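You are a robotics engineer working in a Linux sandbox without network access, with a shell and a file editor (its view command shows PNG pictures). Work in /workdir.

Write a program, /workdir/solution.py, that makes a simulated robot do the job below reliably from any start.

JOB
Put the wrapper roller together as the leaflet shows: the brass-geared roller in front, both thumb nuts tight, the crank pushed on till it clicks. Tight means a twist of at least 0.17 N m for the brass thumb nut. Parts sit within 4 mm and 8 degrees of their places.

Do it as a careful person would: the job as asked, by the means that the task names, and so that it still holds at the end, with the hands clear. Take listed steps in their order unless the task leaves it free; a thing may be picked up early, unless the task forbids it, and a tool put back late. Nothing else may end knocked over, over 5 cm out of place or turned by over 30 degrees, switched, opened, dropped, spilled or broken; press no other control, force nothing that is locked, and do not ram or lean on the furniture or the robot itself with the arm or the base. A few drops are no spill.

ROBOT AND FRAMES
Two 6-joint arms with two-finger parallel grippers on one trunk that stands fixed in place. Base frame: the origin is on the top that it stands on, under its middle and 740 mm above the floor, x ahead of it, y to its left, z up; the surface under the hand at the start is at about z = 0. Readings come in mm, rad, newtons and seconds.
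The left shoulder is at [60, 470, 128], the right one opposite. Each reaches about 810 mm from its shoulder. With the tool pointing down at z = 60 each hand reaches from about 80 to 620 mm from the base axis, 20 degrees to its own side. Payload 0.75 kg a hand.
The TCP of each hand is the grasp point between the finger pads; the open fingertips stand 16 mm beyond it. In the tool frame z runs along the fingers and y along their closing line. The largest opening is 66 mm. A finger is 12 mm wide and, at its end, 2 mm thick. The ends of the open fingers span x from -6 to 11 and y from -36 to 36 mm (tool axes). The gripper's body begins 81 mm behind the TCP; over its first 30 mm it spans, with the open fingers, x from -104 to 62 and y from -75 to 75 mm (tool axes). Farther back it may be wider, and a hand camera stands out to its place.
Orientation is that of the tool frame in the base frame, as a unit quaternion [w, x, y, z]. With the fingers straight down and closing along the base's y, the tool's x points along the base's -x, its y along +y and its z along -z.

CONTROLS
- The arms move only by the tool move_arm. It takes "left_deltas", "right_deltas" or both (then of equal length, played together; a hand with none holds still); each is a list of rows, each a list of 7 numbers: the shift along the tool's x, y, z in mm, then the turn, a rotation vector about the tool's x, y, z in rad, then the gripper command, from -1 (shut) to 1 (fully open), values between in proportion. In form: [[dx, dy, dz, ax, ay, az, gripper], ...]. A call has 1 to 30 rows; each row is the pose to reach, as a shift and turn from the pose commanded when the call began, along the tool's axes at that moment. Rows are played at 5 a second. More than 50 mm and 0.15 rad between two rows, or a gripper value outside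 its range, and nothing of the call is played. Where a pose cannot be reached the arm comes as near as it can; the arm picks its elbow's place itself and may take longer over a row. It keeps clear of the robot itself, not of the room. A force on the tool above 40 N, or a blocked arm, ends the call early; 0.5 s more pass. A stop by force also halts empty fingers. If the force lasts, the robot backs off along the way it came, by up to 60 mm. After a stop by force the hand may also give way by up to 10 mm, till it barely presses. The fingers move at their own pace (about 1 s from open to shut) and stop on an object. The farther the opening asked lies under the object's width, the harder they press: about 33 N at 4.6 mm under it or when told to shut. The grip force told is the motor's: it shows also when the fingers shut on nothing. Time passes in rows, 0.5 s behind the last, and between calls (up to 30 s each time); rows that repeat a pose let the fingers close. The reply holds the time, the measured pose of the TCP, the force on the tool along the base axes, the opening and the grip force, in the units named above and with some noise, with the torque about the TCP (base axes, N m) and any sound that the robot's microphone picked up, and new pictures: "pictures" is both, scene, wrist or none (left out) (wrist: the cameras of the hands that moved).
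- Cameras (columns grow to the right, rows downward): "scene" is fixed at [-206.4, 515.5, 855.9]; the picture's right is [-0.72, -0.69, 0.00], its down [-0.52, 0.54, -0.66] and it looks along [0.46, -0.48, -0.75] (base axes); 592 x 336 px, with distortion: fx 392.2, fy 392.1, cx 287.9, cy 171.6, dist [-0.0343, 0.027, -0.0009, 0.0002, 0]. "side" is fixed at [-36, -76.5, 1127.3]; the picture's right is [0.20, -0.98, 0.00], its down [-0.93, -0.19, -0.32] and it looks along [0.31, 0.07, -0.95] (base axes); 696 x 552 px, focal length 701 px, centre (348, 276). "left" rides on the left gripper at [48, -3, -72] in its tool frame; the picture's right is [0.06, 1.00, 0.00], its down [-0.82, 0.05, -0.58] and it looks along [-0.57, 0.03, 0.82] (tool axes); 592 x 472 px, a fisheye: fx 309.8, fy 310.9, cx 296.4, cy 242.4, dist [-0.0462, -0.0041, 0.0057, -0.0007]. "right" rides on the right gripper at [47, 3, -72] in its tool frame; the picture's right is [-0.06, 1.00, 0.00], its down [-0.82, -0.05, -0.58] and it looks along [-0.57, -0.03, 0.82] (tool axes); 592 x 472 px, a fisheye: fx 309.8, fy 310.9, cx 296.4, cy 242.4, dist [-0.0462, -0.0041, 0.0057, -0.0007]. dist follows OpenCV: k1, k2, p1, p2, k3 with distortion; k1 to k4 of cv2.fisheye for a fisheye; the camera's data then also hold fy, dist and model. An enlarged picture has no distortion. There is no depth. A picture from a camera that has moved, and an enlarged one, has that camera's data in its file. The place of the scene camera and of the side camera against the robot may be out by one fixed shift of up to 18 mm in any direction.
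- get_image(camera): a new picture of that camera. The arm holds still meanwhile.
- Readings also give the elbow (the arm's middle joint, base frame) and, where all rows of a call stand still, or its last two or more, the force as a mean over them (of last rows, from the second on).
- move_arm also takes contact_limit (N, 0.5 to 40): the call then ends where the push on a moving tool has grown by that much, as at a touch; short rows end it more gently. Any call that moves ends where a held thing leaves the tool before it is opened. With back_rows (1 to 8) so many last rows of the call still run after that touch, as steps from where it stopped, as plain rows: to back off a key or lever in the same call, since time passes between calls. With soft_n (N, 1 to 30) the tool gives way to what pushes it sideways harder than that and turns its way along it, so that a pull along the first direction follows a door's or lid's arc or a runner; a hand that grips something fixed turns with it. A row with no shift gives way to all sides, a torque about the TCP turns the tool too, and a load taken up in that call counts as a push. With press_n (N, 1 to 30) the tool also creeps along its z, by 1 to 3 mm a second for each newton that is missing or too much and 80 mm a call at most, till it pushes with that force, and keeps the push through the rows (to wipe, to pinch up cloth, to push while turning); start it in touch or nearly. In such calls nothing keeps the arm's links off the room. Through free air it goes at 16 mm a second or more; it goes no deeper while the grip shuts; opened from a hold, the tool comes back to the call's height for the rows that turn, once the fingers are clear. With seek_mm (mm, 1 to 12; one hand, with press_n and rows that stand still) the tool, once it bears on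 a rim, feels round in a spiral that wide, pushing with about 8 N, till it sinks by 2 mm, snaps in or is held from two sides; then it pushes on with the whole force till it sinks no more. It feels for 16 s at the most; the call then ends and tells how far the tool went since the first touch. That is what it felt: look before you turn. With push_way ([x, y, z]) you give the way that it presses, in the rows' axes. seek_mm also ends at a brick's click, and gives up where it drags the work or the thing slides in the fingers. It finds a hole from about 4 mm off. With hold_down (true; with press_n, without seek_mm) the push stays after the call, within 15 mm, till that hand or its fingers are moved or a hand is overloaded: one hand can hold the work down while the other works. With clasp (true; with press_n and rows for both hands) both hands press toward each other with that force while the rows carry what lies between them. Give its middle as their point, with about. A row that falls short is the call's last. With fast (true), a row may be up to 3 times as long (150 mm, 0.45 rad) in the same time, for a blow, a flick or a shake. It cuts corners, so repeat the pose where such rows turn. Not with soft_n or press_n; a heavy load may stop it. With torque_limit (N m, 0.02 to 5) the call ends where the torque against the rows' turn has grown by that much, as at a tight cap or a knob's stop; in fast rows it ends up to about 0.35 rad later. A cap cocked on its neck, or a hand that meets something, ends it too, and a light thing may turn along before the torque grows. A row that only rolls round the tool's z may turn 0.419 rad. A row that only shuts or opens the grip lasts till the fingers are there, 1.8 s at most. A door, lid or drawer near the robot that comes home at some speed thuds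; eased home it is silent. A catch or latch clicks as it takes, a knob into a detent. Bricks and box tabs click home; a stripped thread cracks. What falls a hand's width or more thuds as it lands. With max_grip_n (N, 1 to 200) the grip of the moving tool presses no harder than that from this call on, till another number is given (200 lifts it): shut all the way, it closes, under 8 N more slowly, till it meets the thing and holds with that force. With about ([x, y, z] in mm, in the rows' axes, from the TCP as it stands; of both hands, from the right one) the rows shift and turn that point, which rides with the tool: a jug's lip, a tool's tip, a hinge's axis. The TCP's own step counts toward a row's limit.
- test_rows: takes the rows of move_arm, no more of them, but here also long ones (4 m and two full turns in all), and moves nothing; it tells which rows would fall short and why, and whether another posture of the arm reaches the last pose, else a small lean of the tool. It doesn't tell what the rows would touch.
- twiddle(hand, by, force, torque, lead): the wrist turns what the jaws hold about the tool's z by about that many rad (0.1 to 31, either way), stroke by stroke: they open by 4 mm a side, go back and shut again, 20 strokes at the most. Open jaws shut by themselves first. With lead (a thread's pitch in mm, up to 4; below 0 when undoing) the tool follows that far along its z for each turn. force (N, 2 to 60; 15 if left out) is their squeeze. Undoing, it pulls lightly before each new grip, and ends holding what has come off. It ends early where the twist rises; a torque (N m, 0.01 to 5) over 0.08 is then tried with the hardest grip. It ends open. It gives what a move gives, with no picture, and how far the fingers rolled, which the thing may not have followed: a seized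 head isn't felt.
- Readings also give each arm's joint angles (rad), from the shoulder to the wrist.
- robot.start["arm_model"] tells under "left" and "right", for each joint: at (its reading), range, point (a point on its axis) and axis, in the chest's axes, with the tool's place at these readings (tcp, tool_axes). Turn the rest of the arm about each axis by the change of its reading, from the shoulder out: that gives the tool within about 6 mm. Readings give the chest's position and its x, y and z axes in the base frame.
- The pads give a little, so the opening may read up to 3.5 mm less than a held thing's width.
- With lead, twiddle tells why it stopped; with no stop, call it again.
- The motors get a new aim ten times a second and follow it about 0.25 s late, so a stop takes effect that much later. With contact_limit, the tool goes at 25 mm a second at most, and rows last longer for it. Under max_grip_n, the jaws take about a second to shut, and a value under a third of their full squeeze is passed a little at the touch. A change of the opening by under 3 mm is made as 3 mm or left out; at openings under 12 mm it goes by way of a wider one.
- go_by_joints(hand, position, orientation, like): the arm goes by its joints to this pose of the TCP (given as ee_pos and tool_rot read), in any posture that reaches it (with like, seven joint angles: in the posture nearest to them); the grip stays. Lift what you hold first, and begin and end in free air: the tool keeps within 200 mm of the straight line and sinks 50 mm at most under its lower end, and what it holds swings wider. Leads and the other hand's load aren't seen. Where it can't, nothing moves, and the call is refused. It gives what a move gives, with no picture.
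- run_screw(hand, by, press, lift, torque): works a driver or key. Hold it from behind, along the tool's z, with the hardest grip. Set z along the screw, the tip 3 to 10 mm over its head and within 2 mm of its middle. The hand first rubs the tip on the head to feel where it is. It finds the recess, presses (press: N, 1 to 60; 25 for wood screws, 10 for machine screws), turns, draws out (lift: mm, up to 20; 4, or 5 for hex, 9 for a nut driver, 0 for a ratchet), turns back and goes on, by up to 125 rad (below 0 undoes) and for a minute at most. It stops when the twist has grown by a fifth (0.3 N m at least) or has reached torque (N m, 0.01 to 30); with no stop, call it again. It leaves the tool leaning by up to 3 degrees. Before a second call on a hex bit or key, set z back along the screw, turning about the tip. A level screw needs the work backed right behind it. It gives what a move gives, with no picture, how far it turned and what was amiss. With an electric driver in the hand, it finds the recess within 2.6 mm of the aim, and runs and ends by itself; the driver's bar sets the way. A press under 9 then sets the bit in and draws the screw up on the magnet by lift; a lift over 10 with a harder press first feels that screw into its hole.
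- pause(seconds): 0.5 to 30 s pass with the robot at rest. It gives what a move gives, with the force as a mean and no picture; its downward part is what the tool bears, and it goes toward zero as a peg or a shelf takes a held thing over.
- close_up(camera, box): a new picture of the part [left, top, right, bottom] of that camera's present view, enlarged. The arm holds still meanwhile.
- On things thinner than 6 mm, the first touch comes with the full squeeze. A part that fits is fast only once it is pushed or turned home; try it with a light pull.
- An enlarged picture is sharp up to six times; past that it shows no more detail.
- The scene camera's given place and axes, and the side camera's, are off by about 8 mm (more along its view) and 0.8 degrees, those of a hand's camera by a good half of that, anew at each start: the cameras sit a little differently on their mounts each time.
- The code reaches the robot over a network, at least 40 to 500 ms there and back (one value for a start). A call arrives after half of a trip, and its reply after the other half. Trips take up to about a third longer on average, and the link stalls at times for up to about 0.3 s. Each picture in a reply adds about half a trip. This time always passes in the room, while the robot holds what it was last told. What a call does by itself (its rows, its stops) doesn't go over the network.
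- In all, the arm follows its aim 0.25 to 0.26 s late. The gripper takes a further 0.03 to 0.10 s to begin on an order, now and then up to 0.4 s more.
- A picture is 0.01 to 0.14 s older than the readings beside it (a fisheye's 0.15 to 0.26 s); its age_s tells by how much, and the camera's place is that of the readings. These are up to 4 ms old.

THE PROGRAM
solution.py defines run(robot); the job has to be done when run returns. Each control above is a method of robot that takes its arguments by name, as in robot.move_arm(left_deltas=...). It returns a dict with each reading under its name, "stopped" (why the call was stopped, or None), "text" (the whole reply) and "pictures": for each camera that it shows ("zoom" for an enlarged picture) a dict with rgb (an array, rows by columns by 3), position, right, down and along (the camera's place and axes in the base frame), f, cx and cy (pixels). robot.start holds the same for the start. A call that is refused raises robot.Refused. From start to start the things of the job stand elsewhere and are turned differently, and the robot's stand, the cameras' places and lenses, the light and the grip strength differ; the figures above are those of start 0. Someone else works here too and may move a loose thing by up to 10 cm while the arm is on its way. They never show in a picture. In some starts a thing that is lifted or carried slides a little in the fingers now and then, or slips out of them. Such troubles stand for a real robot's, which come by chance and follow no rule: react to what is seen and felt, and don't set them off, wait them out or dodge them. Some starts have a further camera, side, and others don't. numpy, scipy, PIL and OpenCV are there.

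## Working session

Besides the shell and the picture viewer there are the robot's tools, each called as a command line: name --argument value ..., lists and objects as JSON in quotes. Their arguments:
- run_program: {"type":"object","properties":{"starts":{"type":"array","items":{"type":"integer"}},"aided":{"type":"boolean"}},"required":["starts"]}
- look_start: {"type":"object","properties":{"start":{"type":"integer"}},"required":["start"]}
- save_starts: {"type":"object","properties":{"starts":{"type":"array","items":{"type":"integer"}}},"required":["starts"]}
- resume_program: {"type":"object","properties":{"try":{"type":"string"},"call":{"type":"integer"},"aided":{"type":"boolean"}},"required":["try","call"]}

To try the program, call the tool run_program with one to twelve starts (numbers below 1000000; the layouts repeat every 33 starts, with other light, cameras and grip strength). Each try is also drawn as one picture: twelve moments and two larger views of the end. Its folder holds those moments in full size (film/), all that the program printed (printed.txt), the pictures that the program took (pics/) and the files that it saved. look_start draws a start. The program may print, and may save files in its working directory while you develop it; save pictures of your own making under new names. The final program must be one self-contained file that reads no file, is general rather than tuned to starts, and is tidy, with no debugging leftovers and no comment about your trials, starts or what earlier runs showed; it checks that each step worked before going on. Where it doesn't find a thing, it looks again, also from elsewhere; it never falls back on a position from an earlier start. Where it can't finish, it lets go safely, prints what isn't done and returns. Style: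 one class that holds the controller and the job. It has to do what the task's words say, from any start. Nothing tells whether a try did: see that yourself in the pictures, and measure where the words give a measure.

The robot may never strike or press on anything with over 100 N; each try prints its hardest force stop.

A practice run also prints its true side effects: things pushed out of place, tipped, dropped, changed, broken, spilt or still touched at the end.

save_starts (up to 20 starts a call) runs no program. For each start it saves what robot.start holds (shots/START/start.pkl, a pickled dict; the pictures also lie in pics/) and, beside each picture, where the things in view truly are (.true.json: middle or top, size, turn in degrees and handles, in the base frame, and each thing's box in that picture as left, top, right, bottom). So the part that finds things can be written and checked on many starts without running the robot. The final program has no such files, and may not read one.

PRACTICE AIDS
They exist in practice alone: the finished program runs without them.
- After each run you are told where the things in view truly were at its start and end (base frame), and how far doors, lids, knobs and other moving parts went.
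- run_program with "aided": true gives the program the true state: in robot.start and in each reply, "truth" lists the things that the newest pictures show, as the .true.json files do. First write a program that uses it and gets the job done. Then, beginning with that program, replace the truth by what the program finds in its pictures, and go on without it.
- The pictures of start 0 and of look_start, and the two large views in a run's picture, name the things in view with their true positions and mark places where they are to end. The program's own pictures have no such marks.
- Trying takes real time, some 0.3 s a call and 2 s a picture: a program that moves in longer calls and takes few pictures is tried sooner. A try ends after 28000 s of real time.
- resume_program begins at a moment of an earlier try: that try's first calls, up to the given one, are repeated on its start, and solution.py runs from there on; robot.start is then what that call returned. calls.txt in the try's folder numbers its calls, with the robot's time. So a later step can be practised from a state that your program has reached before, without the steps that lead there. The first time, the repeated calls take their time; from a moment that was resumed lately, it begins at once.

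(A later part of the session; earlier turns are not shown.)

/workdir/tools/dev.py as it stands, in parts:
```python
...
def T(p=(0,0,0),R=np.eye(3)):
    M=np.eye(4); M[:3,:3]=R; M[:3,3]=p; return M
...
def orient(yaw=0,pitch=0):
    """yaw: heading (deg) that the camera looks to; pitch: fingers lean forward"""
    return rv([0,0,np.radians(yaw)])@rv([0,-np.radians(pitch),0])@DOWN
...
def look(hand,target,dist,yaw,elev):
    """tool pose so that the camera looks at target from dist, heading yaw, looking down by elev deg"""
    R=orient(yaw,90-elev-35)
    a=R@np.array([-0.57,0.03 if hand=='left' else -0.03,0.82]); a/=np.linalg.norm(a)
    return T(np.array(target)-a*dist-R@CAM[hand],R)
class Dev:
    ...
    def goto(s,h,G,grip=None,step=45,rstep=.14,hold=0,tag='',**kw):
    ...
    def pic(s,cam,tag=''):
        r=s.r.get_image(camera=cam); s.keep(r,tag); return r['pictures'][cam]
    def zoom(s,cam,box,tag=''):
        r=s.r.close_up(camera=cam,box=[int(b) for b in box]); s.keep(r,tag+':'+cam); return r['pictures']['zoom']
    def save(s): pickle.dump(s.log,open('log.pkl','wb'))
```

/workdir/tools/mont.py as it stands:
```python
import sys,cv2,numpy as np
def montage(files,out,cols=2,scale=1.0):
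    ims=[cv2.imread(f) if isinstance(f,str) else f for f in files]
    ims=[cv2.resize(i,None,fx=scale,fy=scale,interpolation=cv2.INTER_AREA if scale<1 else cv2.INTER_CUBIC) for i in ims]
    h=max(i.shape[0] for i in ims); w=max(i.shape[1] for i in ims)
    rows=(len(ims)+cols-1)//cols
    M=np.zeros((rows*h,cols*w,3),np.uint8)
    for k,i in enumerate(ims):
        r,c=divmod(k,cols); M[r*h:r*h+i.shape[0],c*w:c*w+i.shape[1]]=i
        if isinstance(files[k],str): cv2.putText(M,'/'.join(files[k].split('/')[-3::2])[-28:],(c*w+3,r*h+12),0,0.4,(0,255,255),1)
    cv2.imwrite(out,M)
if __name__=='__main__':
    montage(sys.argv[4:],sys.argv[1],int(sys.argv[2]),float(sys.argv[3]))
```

run_program --starts '[1]' --aided true

```text
start 1: the program ran to its end; ended at 70 s after 67 calls; force stops 0; side effects: none; picture: runs/006_start1/film.png
truly, at the start (base frame, mm): steel flour pan middle [241.0, 323.0, 18.0], turned -166.0 degrees; white wiper bar middle [515.0, -290.0, 23.0], turned -90.0 degrees; drive roller middle [490.0, 281.0, 25.0], turned 0.0 degrees; blue bearing block middle [172.0, -135.0, 15.0], turned -54.0 degrees; white wiper bar middle [470.0, -290.0, 23.0], turned -90.0 degrees; idler roller middle [420.0, 292.0, 25.0], turned 0.0 degrees; blue bearing block middle [169.0, 82.0, 15.0], turned -106.0 degrees; yellow hopper middle [208.0, -315.0, 26.0], turned -119.0 degrees; grey gear guard middle [375.0, -195.0, 58.0], turned -90.0 degrees; brass thumb nut middle [265.0, -43.0, 17.0], turned -132.0 degrees; brass thumb nut middle [279.0, -183.0, 17.0], turned -178.0 degrees; crank middle [400.0, -317.0, 19.0], turned 0.0 degrees; red roller frame middle [415.0, 14.0, 77.0], turned -90.0 degrees; green drying board middle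 [385.0, 0.0, 11.0], turned -90.0 degrees; wrapper roller leaflet middle [637.0, 0.0, 133.0], turned -90.0 degrees
truly, at the end (base frame, mm): steel flour pan middle [241.0, 323.0, 18.0], turned -166.0 degrees; white wiper bar middle [515.0, -290.0, 23.0], turned -90.0 degrees; drive roller middle [490.0, 281.0, 25.0], turned 0.0 degrees; blue bearing block middle [172.0, -135.0, 15.0], turned -54.0 degrees; white wiper bar middle [470.0, -290.0, 23.0], turned -90.0 degrees; idler roller middle [420.0, 292.0, 25.0], turned 0.0 degrees; blue bearing block middle [169.0, 82.0, 15.0], turned -106.0 degrees; yellow hopper middle [208.0, -315.0, 26.0], turned -119.0 degrees; grey gear guard middle [375.0, -195.0, 58.0], turned -90.0 degrees; brass thumb nut middle [265.0, -43.0, 17.0], turned -132.0 degrees; brass thumb nut middle [279.0, -183.0, 17.0], turned -178.0 degrees; crank middle [400.0, -317.0, 19.0], turned 0.0 degrees; green drying board middle [385.0, 0.0, 11.0], turned -90.0 degrees; red roller frame middle [415.0, 14.0, 77.0], turned -90.0 degrees; wrapper roller leaflet middle [637.0, 0.0, 133.0], turned -90.0 degrees
lcheek [410. 241. 176.] [409.9, 240.1, 179.1] [-0.24 -0.43 -0.07] [0.394, 0.084, 0.0, 1.696, 0.431, 1.21, -1.306] [1.4, -0.7, 2.7]
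frameL [334. 188. 240.] [332.8, 189.2, 236.4] [ 0.46  0.19 -0.07] [0.778, 0.0, 0.0, 1.553, 0.044, 1.429, -0.276] [-1.4, 2.3, -3.0]
frameL2 [319.  89. 254.] [318.8, 90.2, 255.4] [ 0.26 -0.21 -0.06] [0.958, 0.466, 0.0, 0.817, 0.035, 1.941, 0.445] [-5.8, 9.5, -4.6]
gears [415. 367. 131.] [417.0, 367.2, 134.9] [-0.45 -0.52  0.06] [0.243, 0.243, 0.0, 1.587, 0.07, 1.557, 0.234] [0.1, -0.1, 3.1]
shafts [415. 187. 131.] [415.5, 185.9, 131.5] [ 0.03 -0.07  0.23] [0.609, 0.51, 0.0, 1.183, 0.15, 1.663, 0.609] [2.7, -2.5, 2.8]
pan [186. 349. 181.] [186.6, 348.9, 181.9] [-0.45 -0.61  0.34] [0.709, -0.436, 0.0, 2.173, 0.049, 1.648, 0.187] [2.1, -0.9, 1.3]
block [141. 150. 101.] [140.8, 149.5, 105.4] [-0.12 -0.8  -0.4 ] [1.337, -0.063, 0.0, 2.07, -0.026, 1.044, 0.119] [-0.3, 0.2, 3.0]
rcheek [ 409. -266.  221.] [410.5, -269.0, 225.4] [ 0.54 -0.19 -0.77] [0.36, 0.045, 0.0, 1.567, 0.337, 1.401, -1.236] [0.0, -0.5, 3.1]
frameR [318. -69. 254.] [318.1, -71.2, 256.5] [ 0.22 -0.19  0.41] [0.981, 0.552, 0.0, 0.667, 0.04, 1.997, 0.464] [-6.5, -10.4, -6.4]
guard [ 275. -247.  192.] [273.5, -248.1, 193.9] [0.43 0.01 0.06] [0.817, -0.218, 0.0, 1.927, -0.019, 1.346, 0.297] [1.7, 3.7, 2.1]
crank [ 352. -313.  145.] [354.5, -312.3, 148.4] [ 0.89 -0.3  -0.23] [0.422, 0.098, 0.0, 1.738, 0.119, 1.534, 0.405] [-0.7, 0.2, 3.0]
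hopper [ 153. -341.  189.] [154.3, -340.7, 189.4] [ 1.17 -0.67 -0.45] [0.834, -0.508, 0.0, 2.197, 0.086, 1.677, 0.314] [0.1, -0.5, 2.9]
nut [ 230. -209.   80.] [231.1, -206.0, 82.6] [ 0.81 -0.48 -0.04] [1.021, -0.077, 0.0, 2.173, -0.051, 0.955, 0.525] [0.2, 0.5, 2.3]
```

```bash
cd /workdir; ls runs/006_start1/pics/*zoom.png | tr '\n' ' '; Z=(runs/006_start1/pics/*zoom.png); python3 tools/mont.py v/a.png 3 1 ${Z[@]:0:6}; python3 tools/mont.py v/b.png 3 1 ${Z[@]:6:7}; cat ${Z[0]%.png}.json
```

```text
runs/006_start1/pics/007_zoom.png runs/006_start1/pics/013_zoom.png runs/006_start1/pics/018_zoom.png runs/006_start1/pics/024_zoom.png runs/006_start1/pics/030_zoom.png runs/006_start1/pics/036_zoom.png runs/006_start1/pics/042_zoom.png runs/006_start1/pics/050_zoom.png runs/006_start1/pics/056_zoom.png runs/006_start1/pics/061_zoom.png runs/006_start1/pics/067_zoom.png runs/006_start1/pics/073_zoom.png runs/006_start1/pics/079_zoom.png {"position": [407.3, 312.8, 223.3], "right": [0.9985, 0.0516, -0.0188], "down": [0.0419, -0.4945, 0.8681], "along": [0.0355, -0.8677, -0.4959], "f": 373.5, "cx": 296.7, "cy": 309.5, "age_s": 0.178}
```

View /workdir/v/a.png

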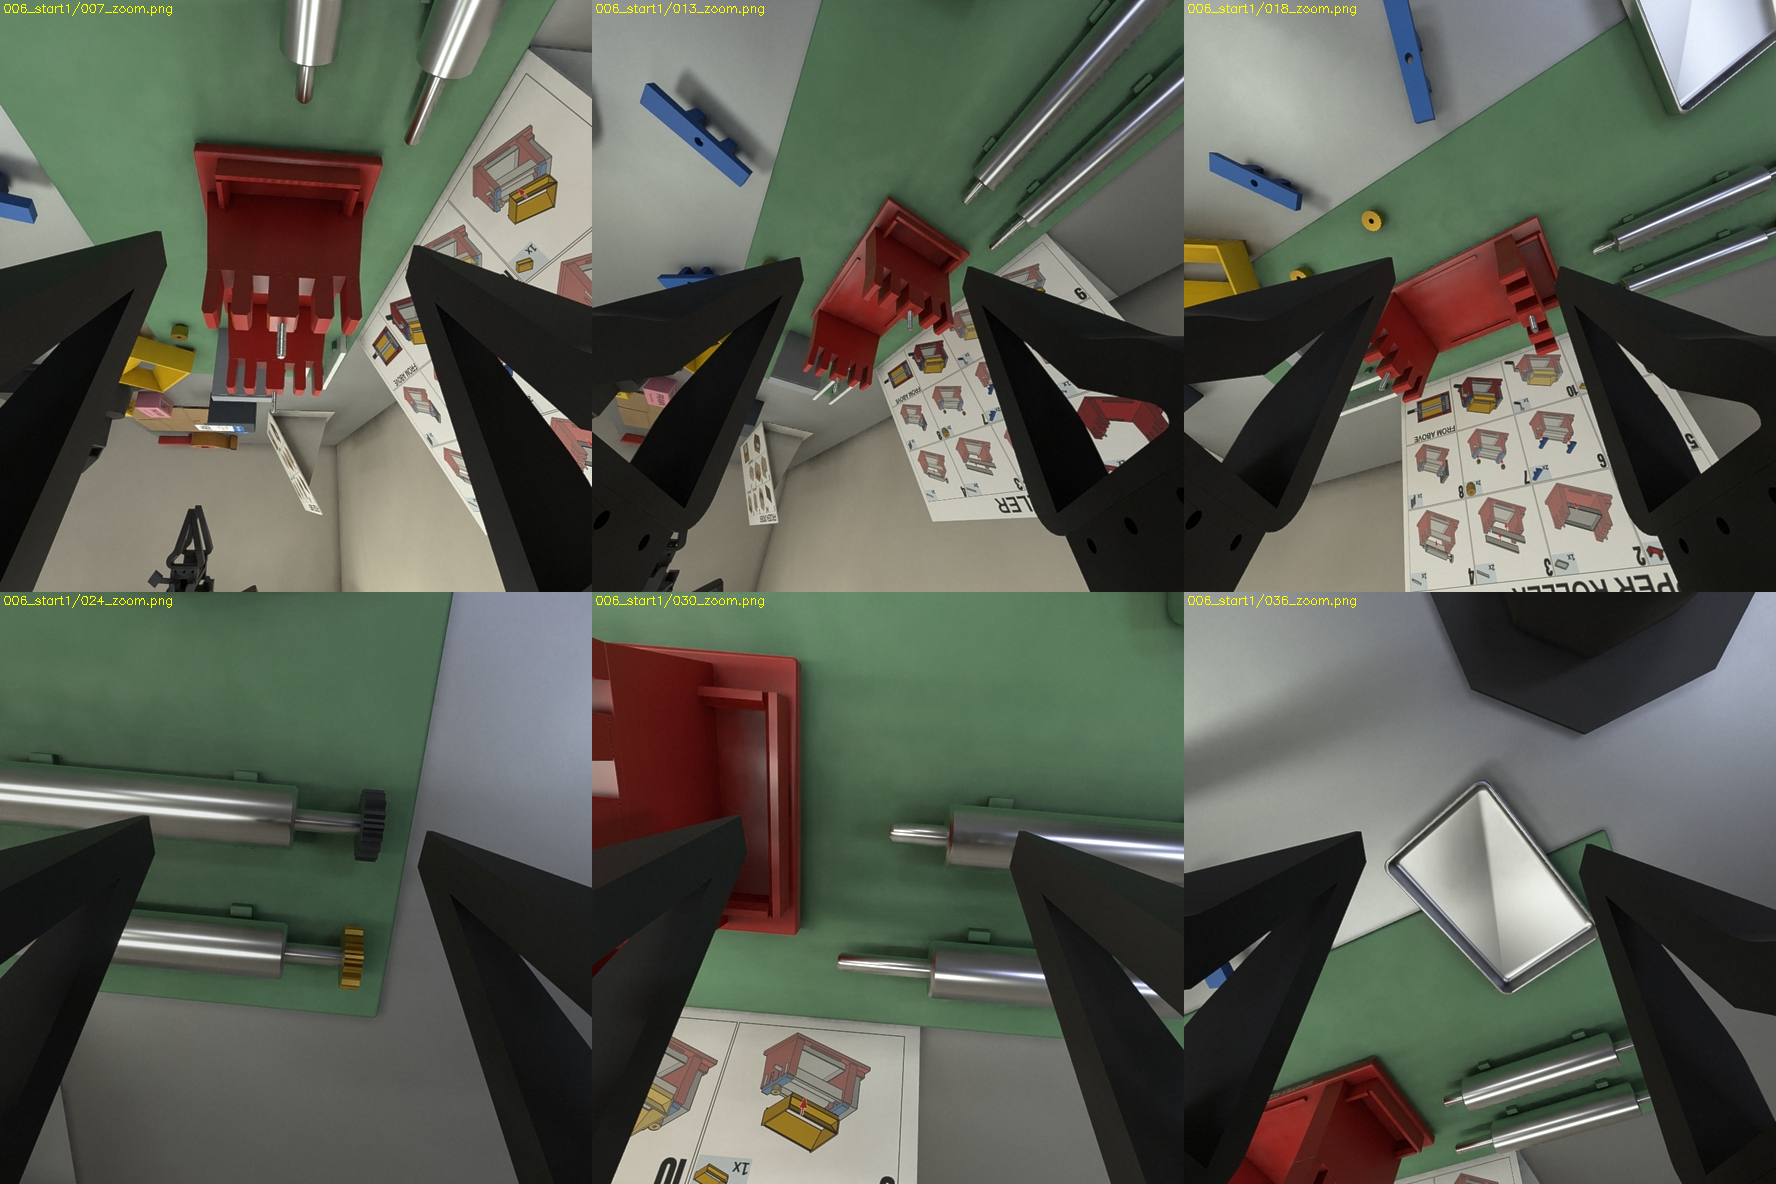

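View /workdir/v/b.png

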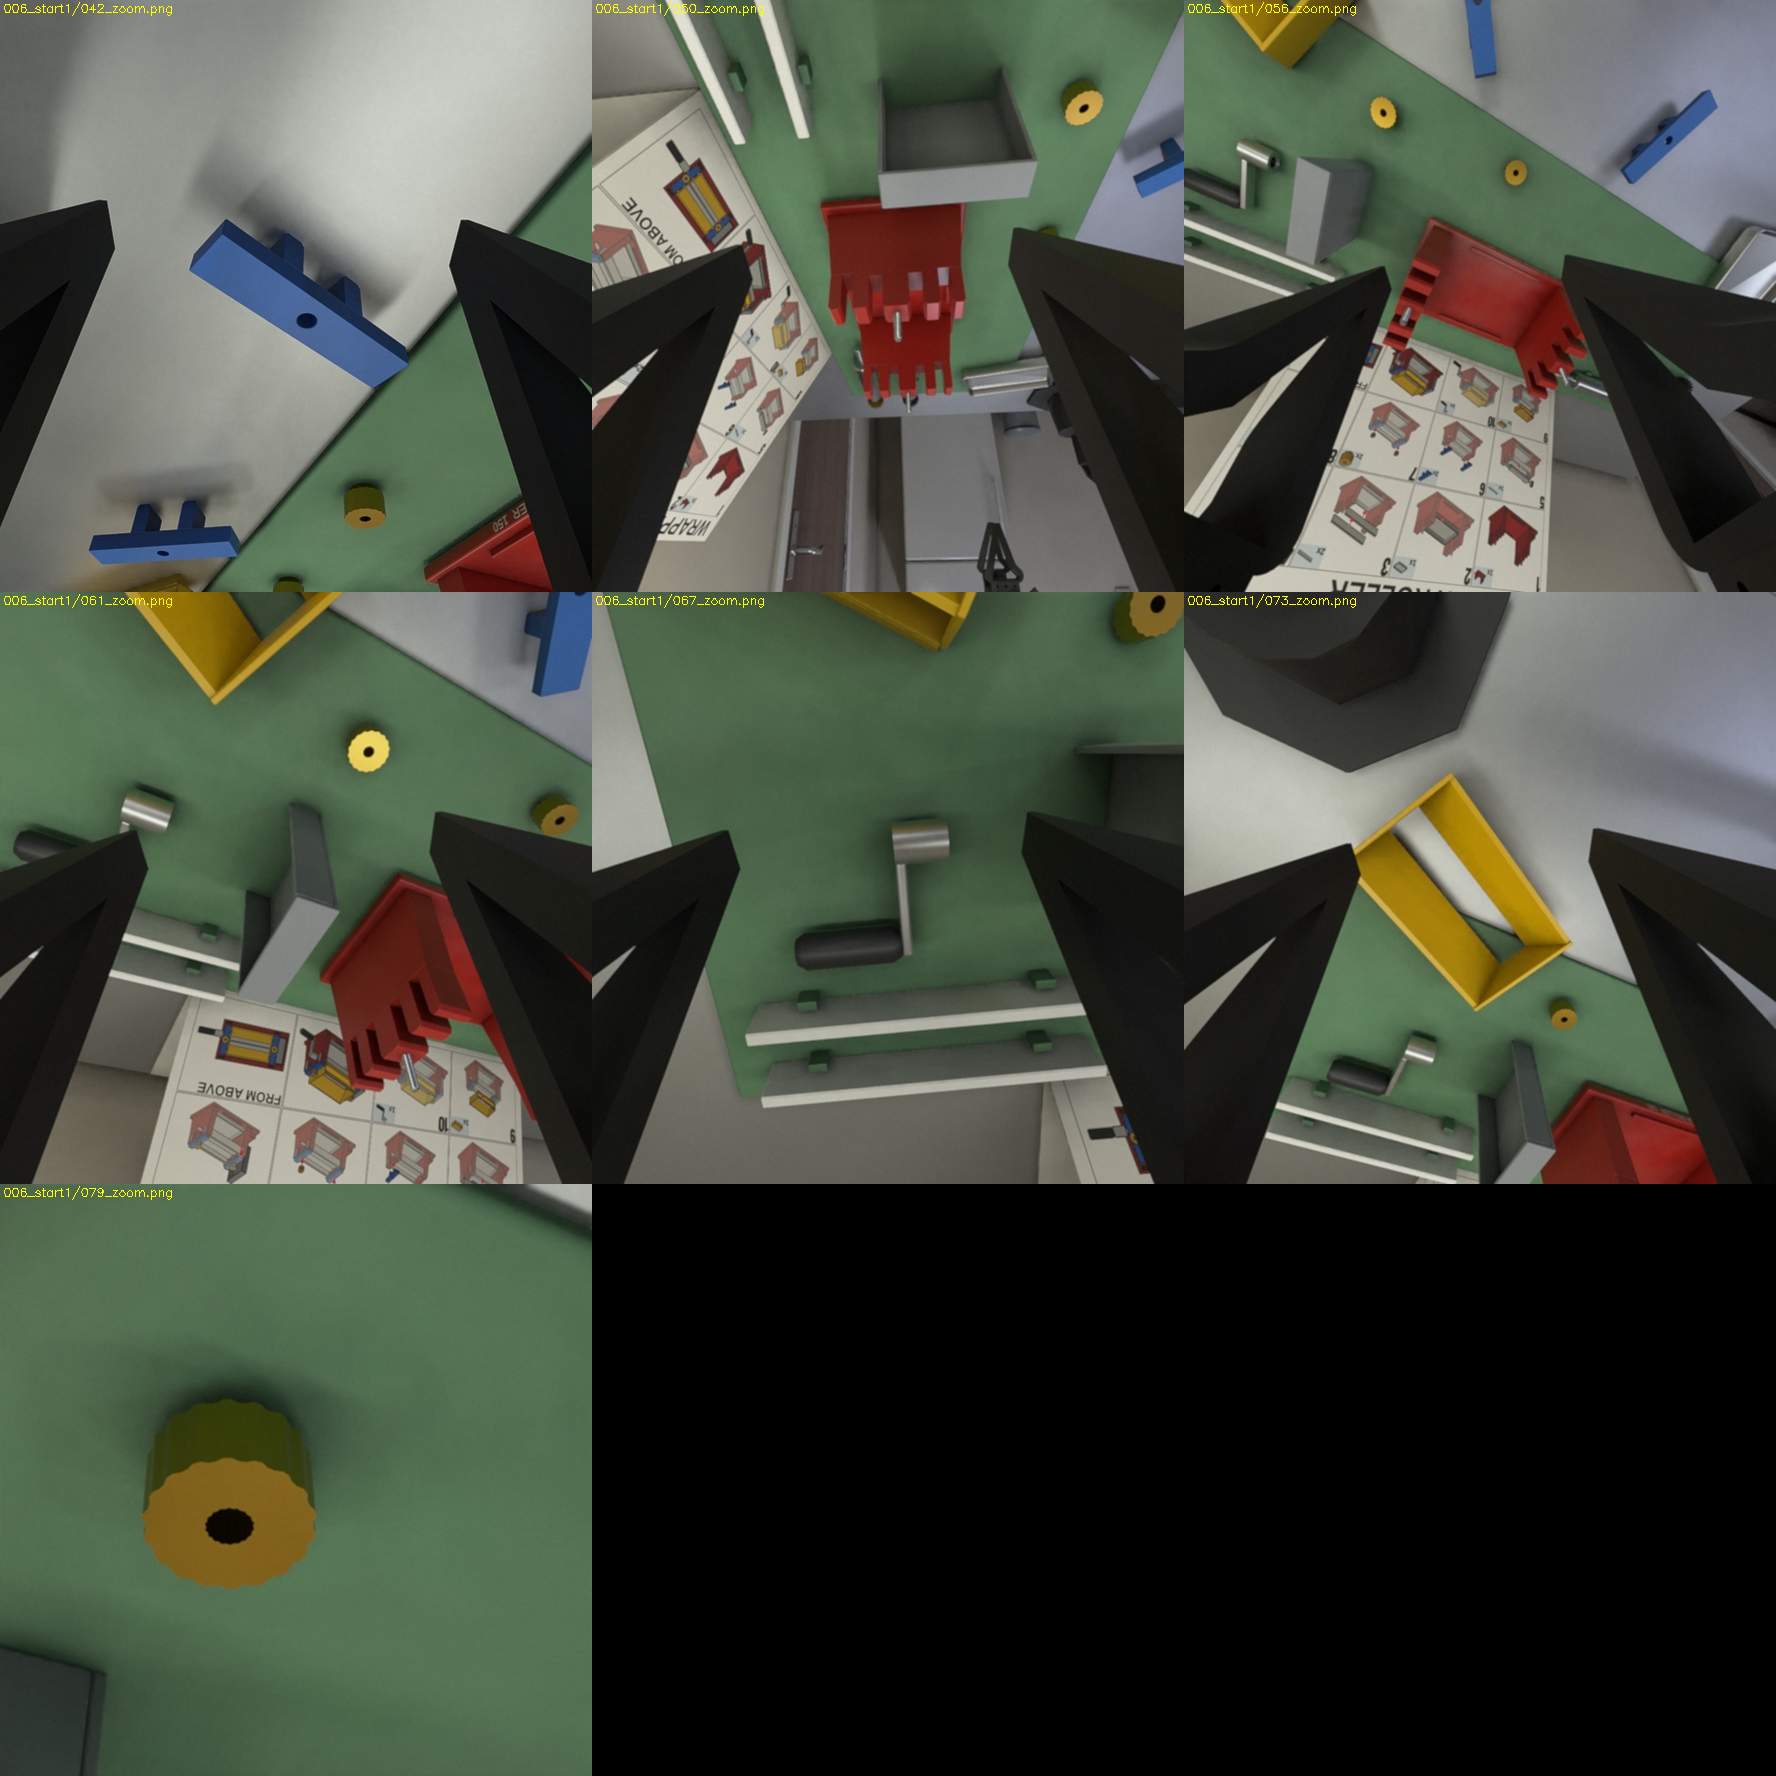

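```bash
cd /workdir; cat >> tools/dev.py <<'E'
def project(p,X):
    X=np.atleast_2d(X)-p['position']; c=np.stack([X@p['right'],X@p['down'],X@p['along']],1)
    r=np.hypot(c[:,0],c[:,1])+1e-9
    if p.get('model')=='fisheye':
        t=np.arctan2(r,c[:,2]); k=p['dist']; s=t*(1+k[0]*t**2+k[1]*t**4+k[2]*t**6+k[3]*t**8)/r
    else: s=1/c[:,2]
    return np.stack([p['f']*c[:,0]*s+p['cx'],p.get('fy',p['f'])*c[:,1]*s+p['cy']],1)
E
cat > solution.py <<'E'
import sys; sys.path.insert(0,'/workdir/tools')
from dev import *
def run(robot):
    d=Dev(robot)
    def view(h,target,dist,yaw,elev,tag,z=(2,),up=230,off=(0,0)):
        G=look(h,target,dist,yaw,elev)
        U=d.cmd[h].copy(); U[2,3]=max(U[2,3],up); d.goto(h,U)
        U=G.copy(); U[2,3]=max(U[2,3],up); d.goto(h,U)
        r=d.goto(h,G,hold=2)
        print(tag,G[:3,3].round(),r[h+'_ee_pos'],r[h+'_joint angles'])
        d.pic(h,tag)
        for k in z:
            w=296/k
            d.zoom(h,[296+off[0]-w,236+off[1]-w,296+off[0]+w,236+off[1]+w],tag)
    try:
        d.goto('right',T((300,-400,260),orient(0)))
        view('left',(415,100,105),190,-90,12,'lcheek',(2.7,))
        view('left',(415,90,120),170,-60,40,'lcheek2',(2.7,))
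        view('left',(490,175,25),150,0,50,'shaft',(5,))
        view('left',(490,175,25),130,60,30,'shaft2',(5,))
        view('left',(169,82,15),200,-106,15,'block',(2.7,))
        view('left',(169,82,15),200,-30,20,'block2',(3.2,))
        view('left',(241,323,18),330,-60,20,'pan',(3,))
        d.goto('left',T((300,400,260),orient(0)))
        view('right',(208,-315,26),330,100,20,'hopper',(3,),off=(0,0))
        view('right',(208,-315,26),330,60,45,'hopper',(3,))
        view('right',(279,-183,17),170,50,8,'nut',(6,))
        view('right',(368,-280,19),170,-50,35,'crank',(4,))
        view('right',(375,-195,60),300,80,20,'guard',(2.7,))
    finally: d.save()
E
```

```text
(no output)
```

run_program --starts '[1]' --aided true

```text
start 1: the program ran to its end; ended at 82 s after 62 calls; force stops 1, the hardest at 64 N; side effects: none; picture: runs/007_start1/film.png
truly, at the start (base frame, mm): steel flour pan middle [241.0, 323.0, 18.0], turned -166.0 degrees; white wiper bar middle [515.0, -290.0, 23.0], turned -90.0 degrees; drive roller middle [490.0, 281.0, 25.0], turned 0.0 degrees; blue bearing block middle [172.0, -135.0, 15.0], turned -54.0 degrees; white wiper bar middle [470.0, -290.0, 23.0], turned -90.0 degrees; idler roller middle [420.0, 292.0, 25.0], turned 0.0 degrees; blue bearing block middle [169.0, 82.0, 15.0], turned -106.0 degrees; yellow hopper middle [208.0, -315.0, 26.0], turned -119.0 degrees; grey gear guard middle [375.0, -195.0, 58.0], turned -90.0 degrees; brass thumb nut middle [265.0, -43.0, 17.0], turned -132.0 degrees; brass thumb nut middle [279.0, -183.0, 17.0], turned -178.0 degrees; crank middle [400.0, -317.0, 19.0], turned 0.0 degrees; red roller frame middle [415.0, 14.0, 77.0], turned -90.0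 degrees; green drying board middle [385.0, 0.0, 11.0], turned -90.0 degrees; wrapper roller leaflet middle [637.0, 0.0, 133.0], turned -90.0 degrees
truly, at the end (base frame, mm): steel flour pan middle [241.0, 323.0, 18.0], turned -166.0 degrees; white wiper bar middle [515.0, -290.0, 23.0], turned -90.0 degrees; drive roller middle [490.0, 280.0, 25.0], turned 0.0 degrees; blue bearing block middle [172.0, -135.0, 15.0], turned -54.0 degrees; white wiper bar middle [470.0, -290.0, 23.0], turned -90.0 degrees; idler roller middle [420.0, 291.0, 25.0], turned 0.0 degrees; blue bearing block middle [169.0, 82.0, 15.0], turned -106.0 degrees; yellow hopper middle [210.0, -310.0, 26.0], turned -122.0 degrees; grey gear guard middle [415.0, -196.0, 58.0], turned -90.0 degrees; brass thumb nut middle [265.0, -43.0, 17.0], turned -132.0 degrees; brass thumb nut middle [279.0, -183.0, 17.0], turned -178.0 degrees; crank middle [400.0, -318.0, 19.0], turned 0.0 degrees; delivery label middle [295.0, -650.0, 75.0], turned -90.0 degrees; label feeder middle [321.0, -650.0, 38.0], turned -90.0 degrees; prawn dumpling pack middle [125.0, -665.0, 20.0], turned -87.0 degrees; green drying board middle [385.0, 0.0, 11.0], turned -90.0 degrees
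lcheek [412. 201. 125.] [412.2, 200.7, 128.4] [0.36, 0.173, 0.0, 1.881, 0.878, 0.984, -1.688]
lcheek2 [381. 145. 173.] [382.5, 146.0, 176.2] [0.759, 0.171, 0.0, 1.548, 0.072, 1.168, -0.298]
shaft [448. 173.  73.] [447.4, 170.6, 78.0] [0.681, 0.469, 0.0, 1.412, -0.059, 1.185, 0.688]
shaft2 [472. 141.  45.] [469.8, 141.9, 76.3] [0.82, 0.675, 0.0, 1.11, -0.394, 1.41, 1.822]
block [196. 188.  43.] [198.4, 220.7, 54.7] [0.586, -0.08, 0.0, 2.517, 1.028, 0.873, -2.133]
block2 [ 75. 133.  53.] [69.2, 180.8, 68.2] [1.918, -0.173, 0.0, 2.48, -0.843, 0.798, 1.876]
pan [121. 518. 100.] [116.9, 365.3, 156.1] [2.442, -1.337, 0.0, 2.697, -0.628, 1.7, 1.44]
hopper [ 241. -542.  108.] [242.9, -541.3, 106.8] [-0.752, -0.119, 0.0, 2.271, 0.375, 1.513, -2.616]
hopper [ 115. -462.  197.] [116.0, -461.4, 196.7] [-0.611, -1.121, 0.0, 2.421, 0.204, 1.855, -1.604]
nut [ 224. -246.   26.] [228.0, -240.3, 33.6] [1.011, -0.192, 0.0, 2.869, -2.875, 0.389, 2.974]
STOP stopped in row 4 (right hand): the force on the tool passed its limit at 64 N (the readings are from after the stop); the commanded pose is now the measured one
crank [ 325. -225.   65.] [325.7, -217.9, 28.5] [0.941, 0.264, 0.0, 1.974, -0.407, 1.004, 2.046]
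guard [ 334. -393.  132.] [332.6, -391.2, 132.6] [-0.141, -0.234, 0.0, 2.285, 0.684, 1.164, -1.841]
```

```bash
cd /workdir; Z=(runs/007_start1/pics/*zoom.png); python3 tools/mont.py v/a.png 3 0.9 ${Z[@]:0:6}; python3 tools/mont.py v/b.png 3 0.9 ${Z[@]:6:6}
```

```text
(no output)
```

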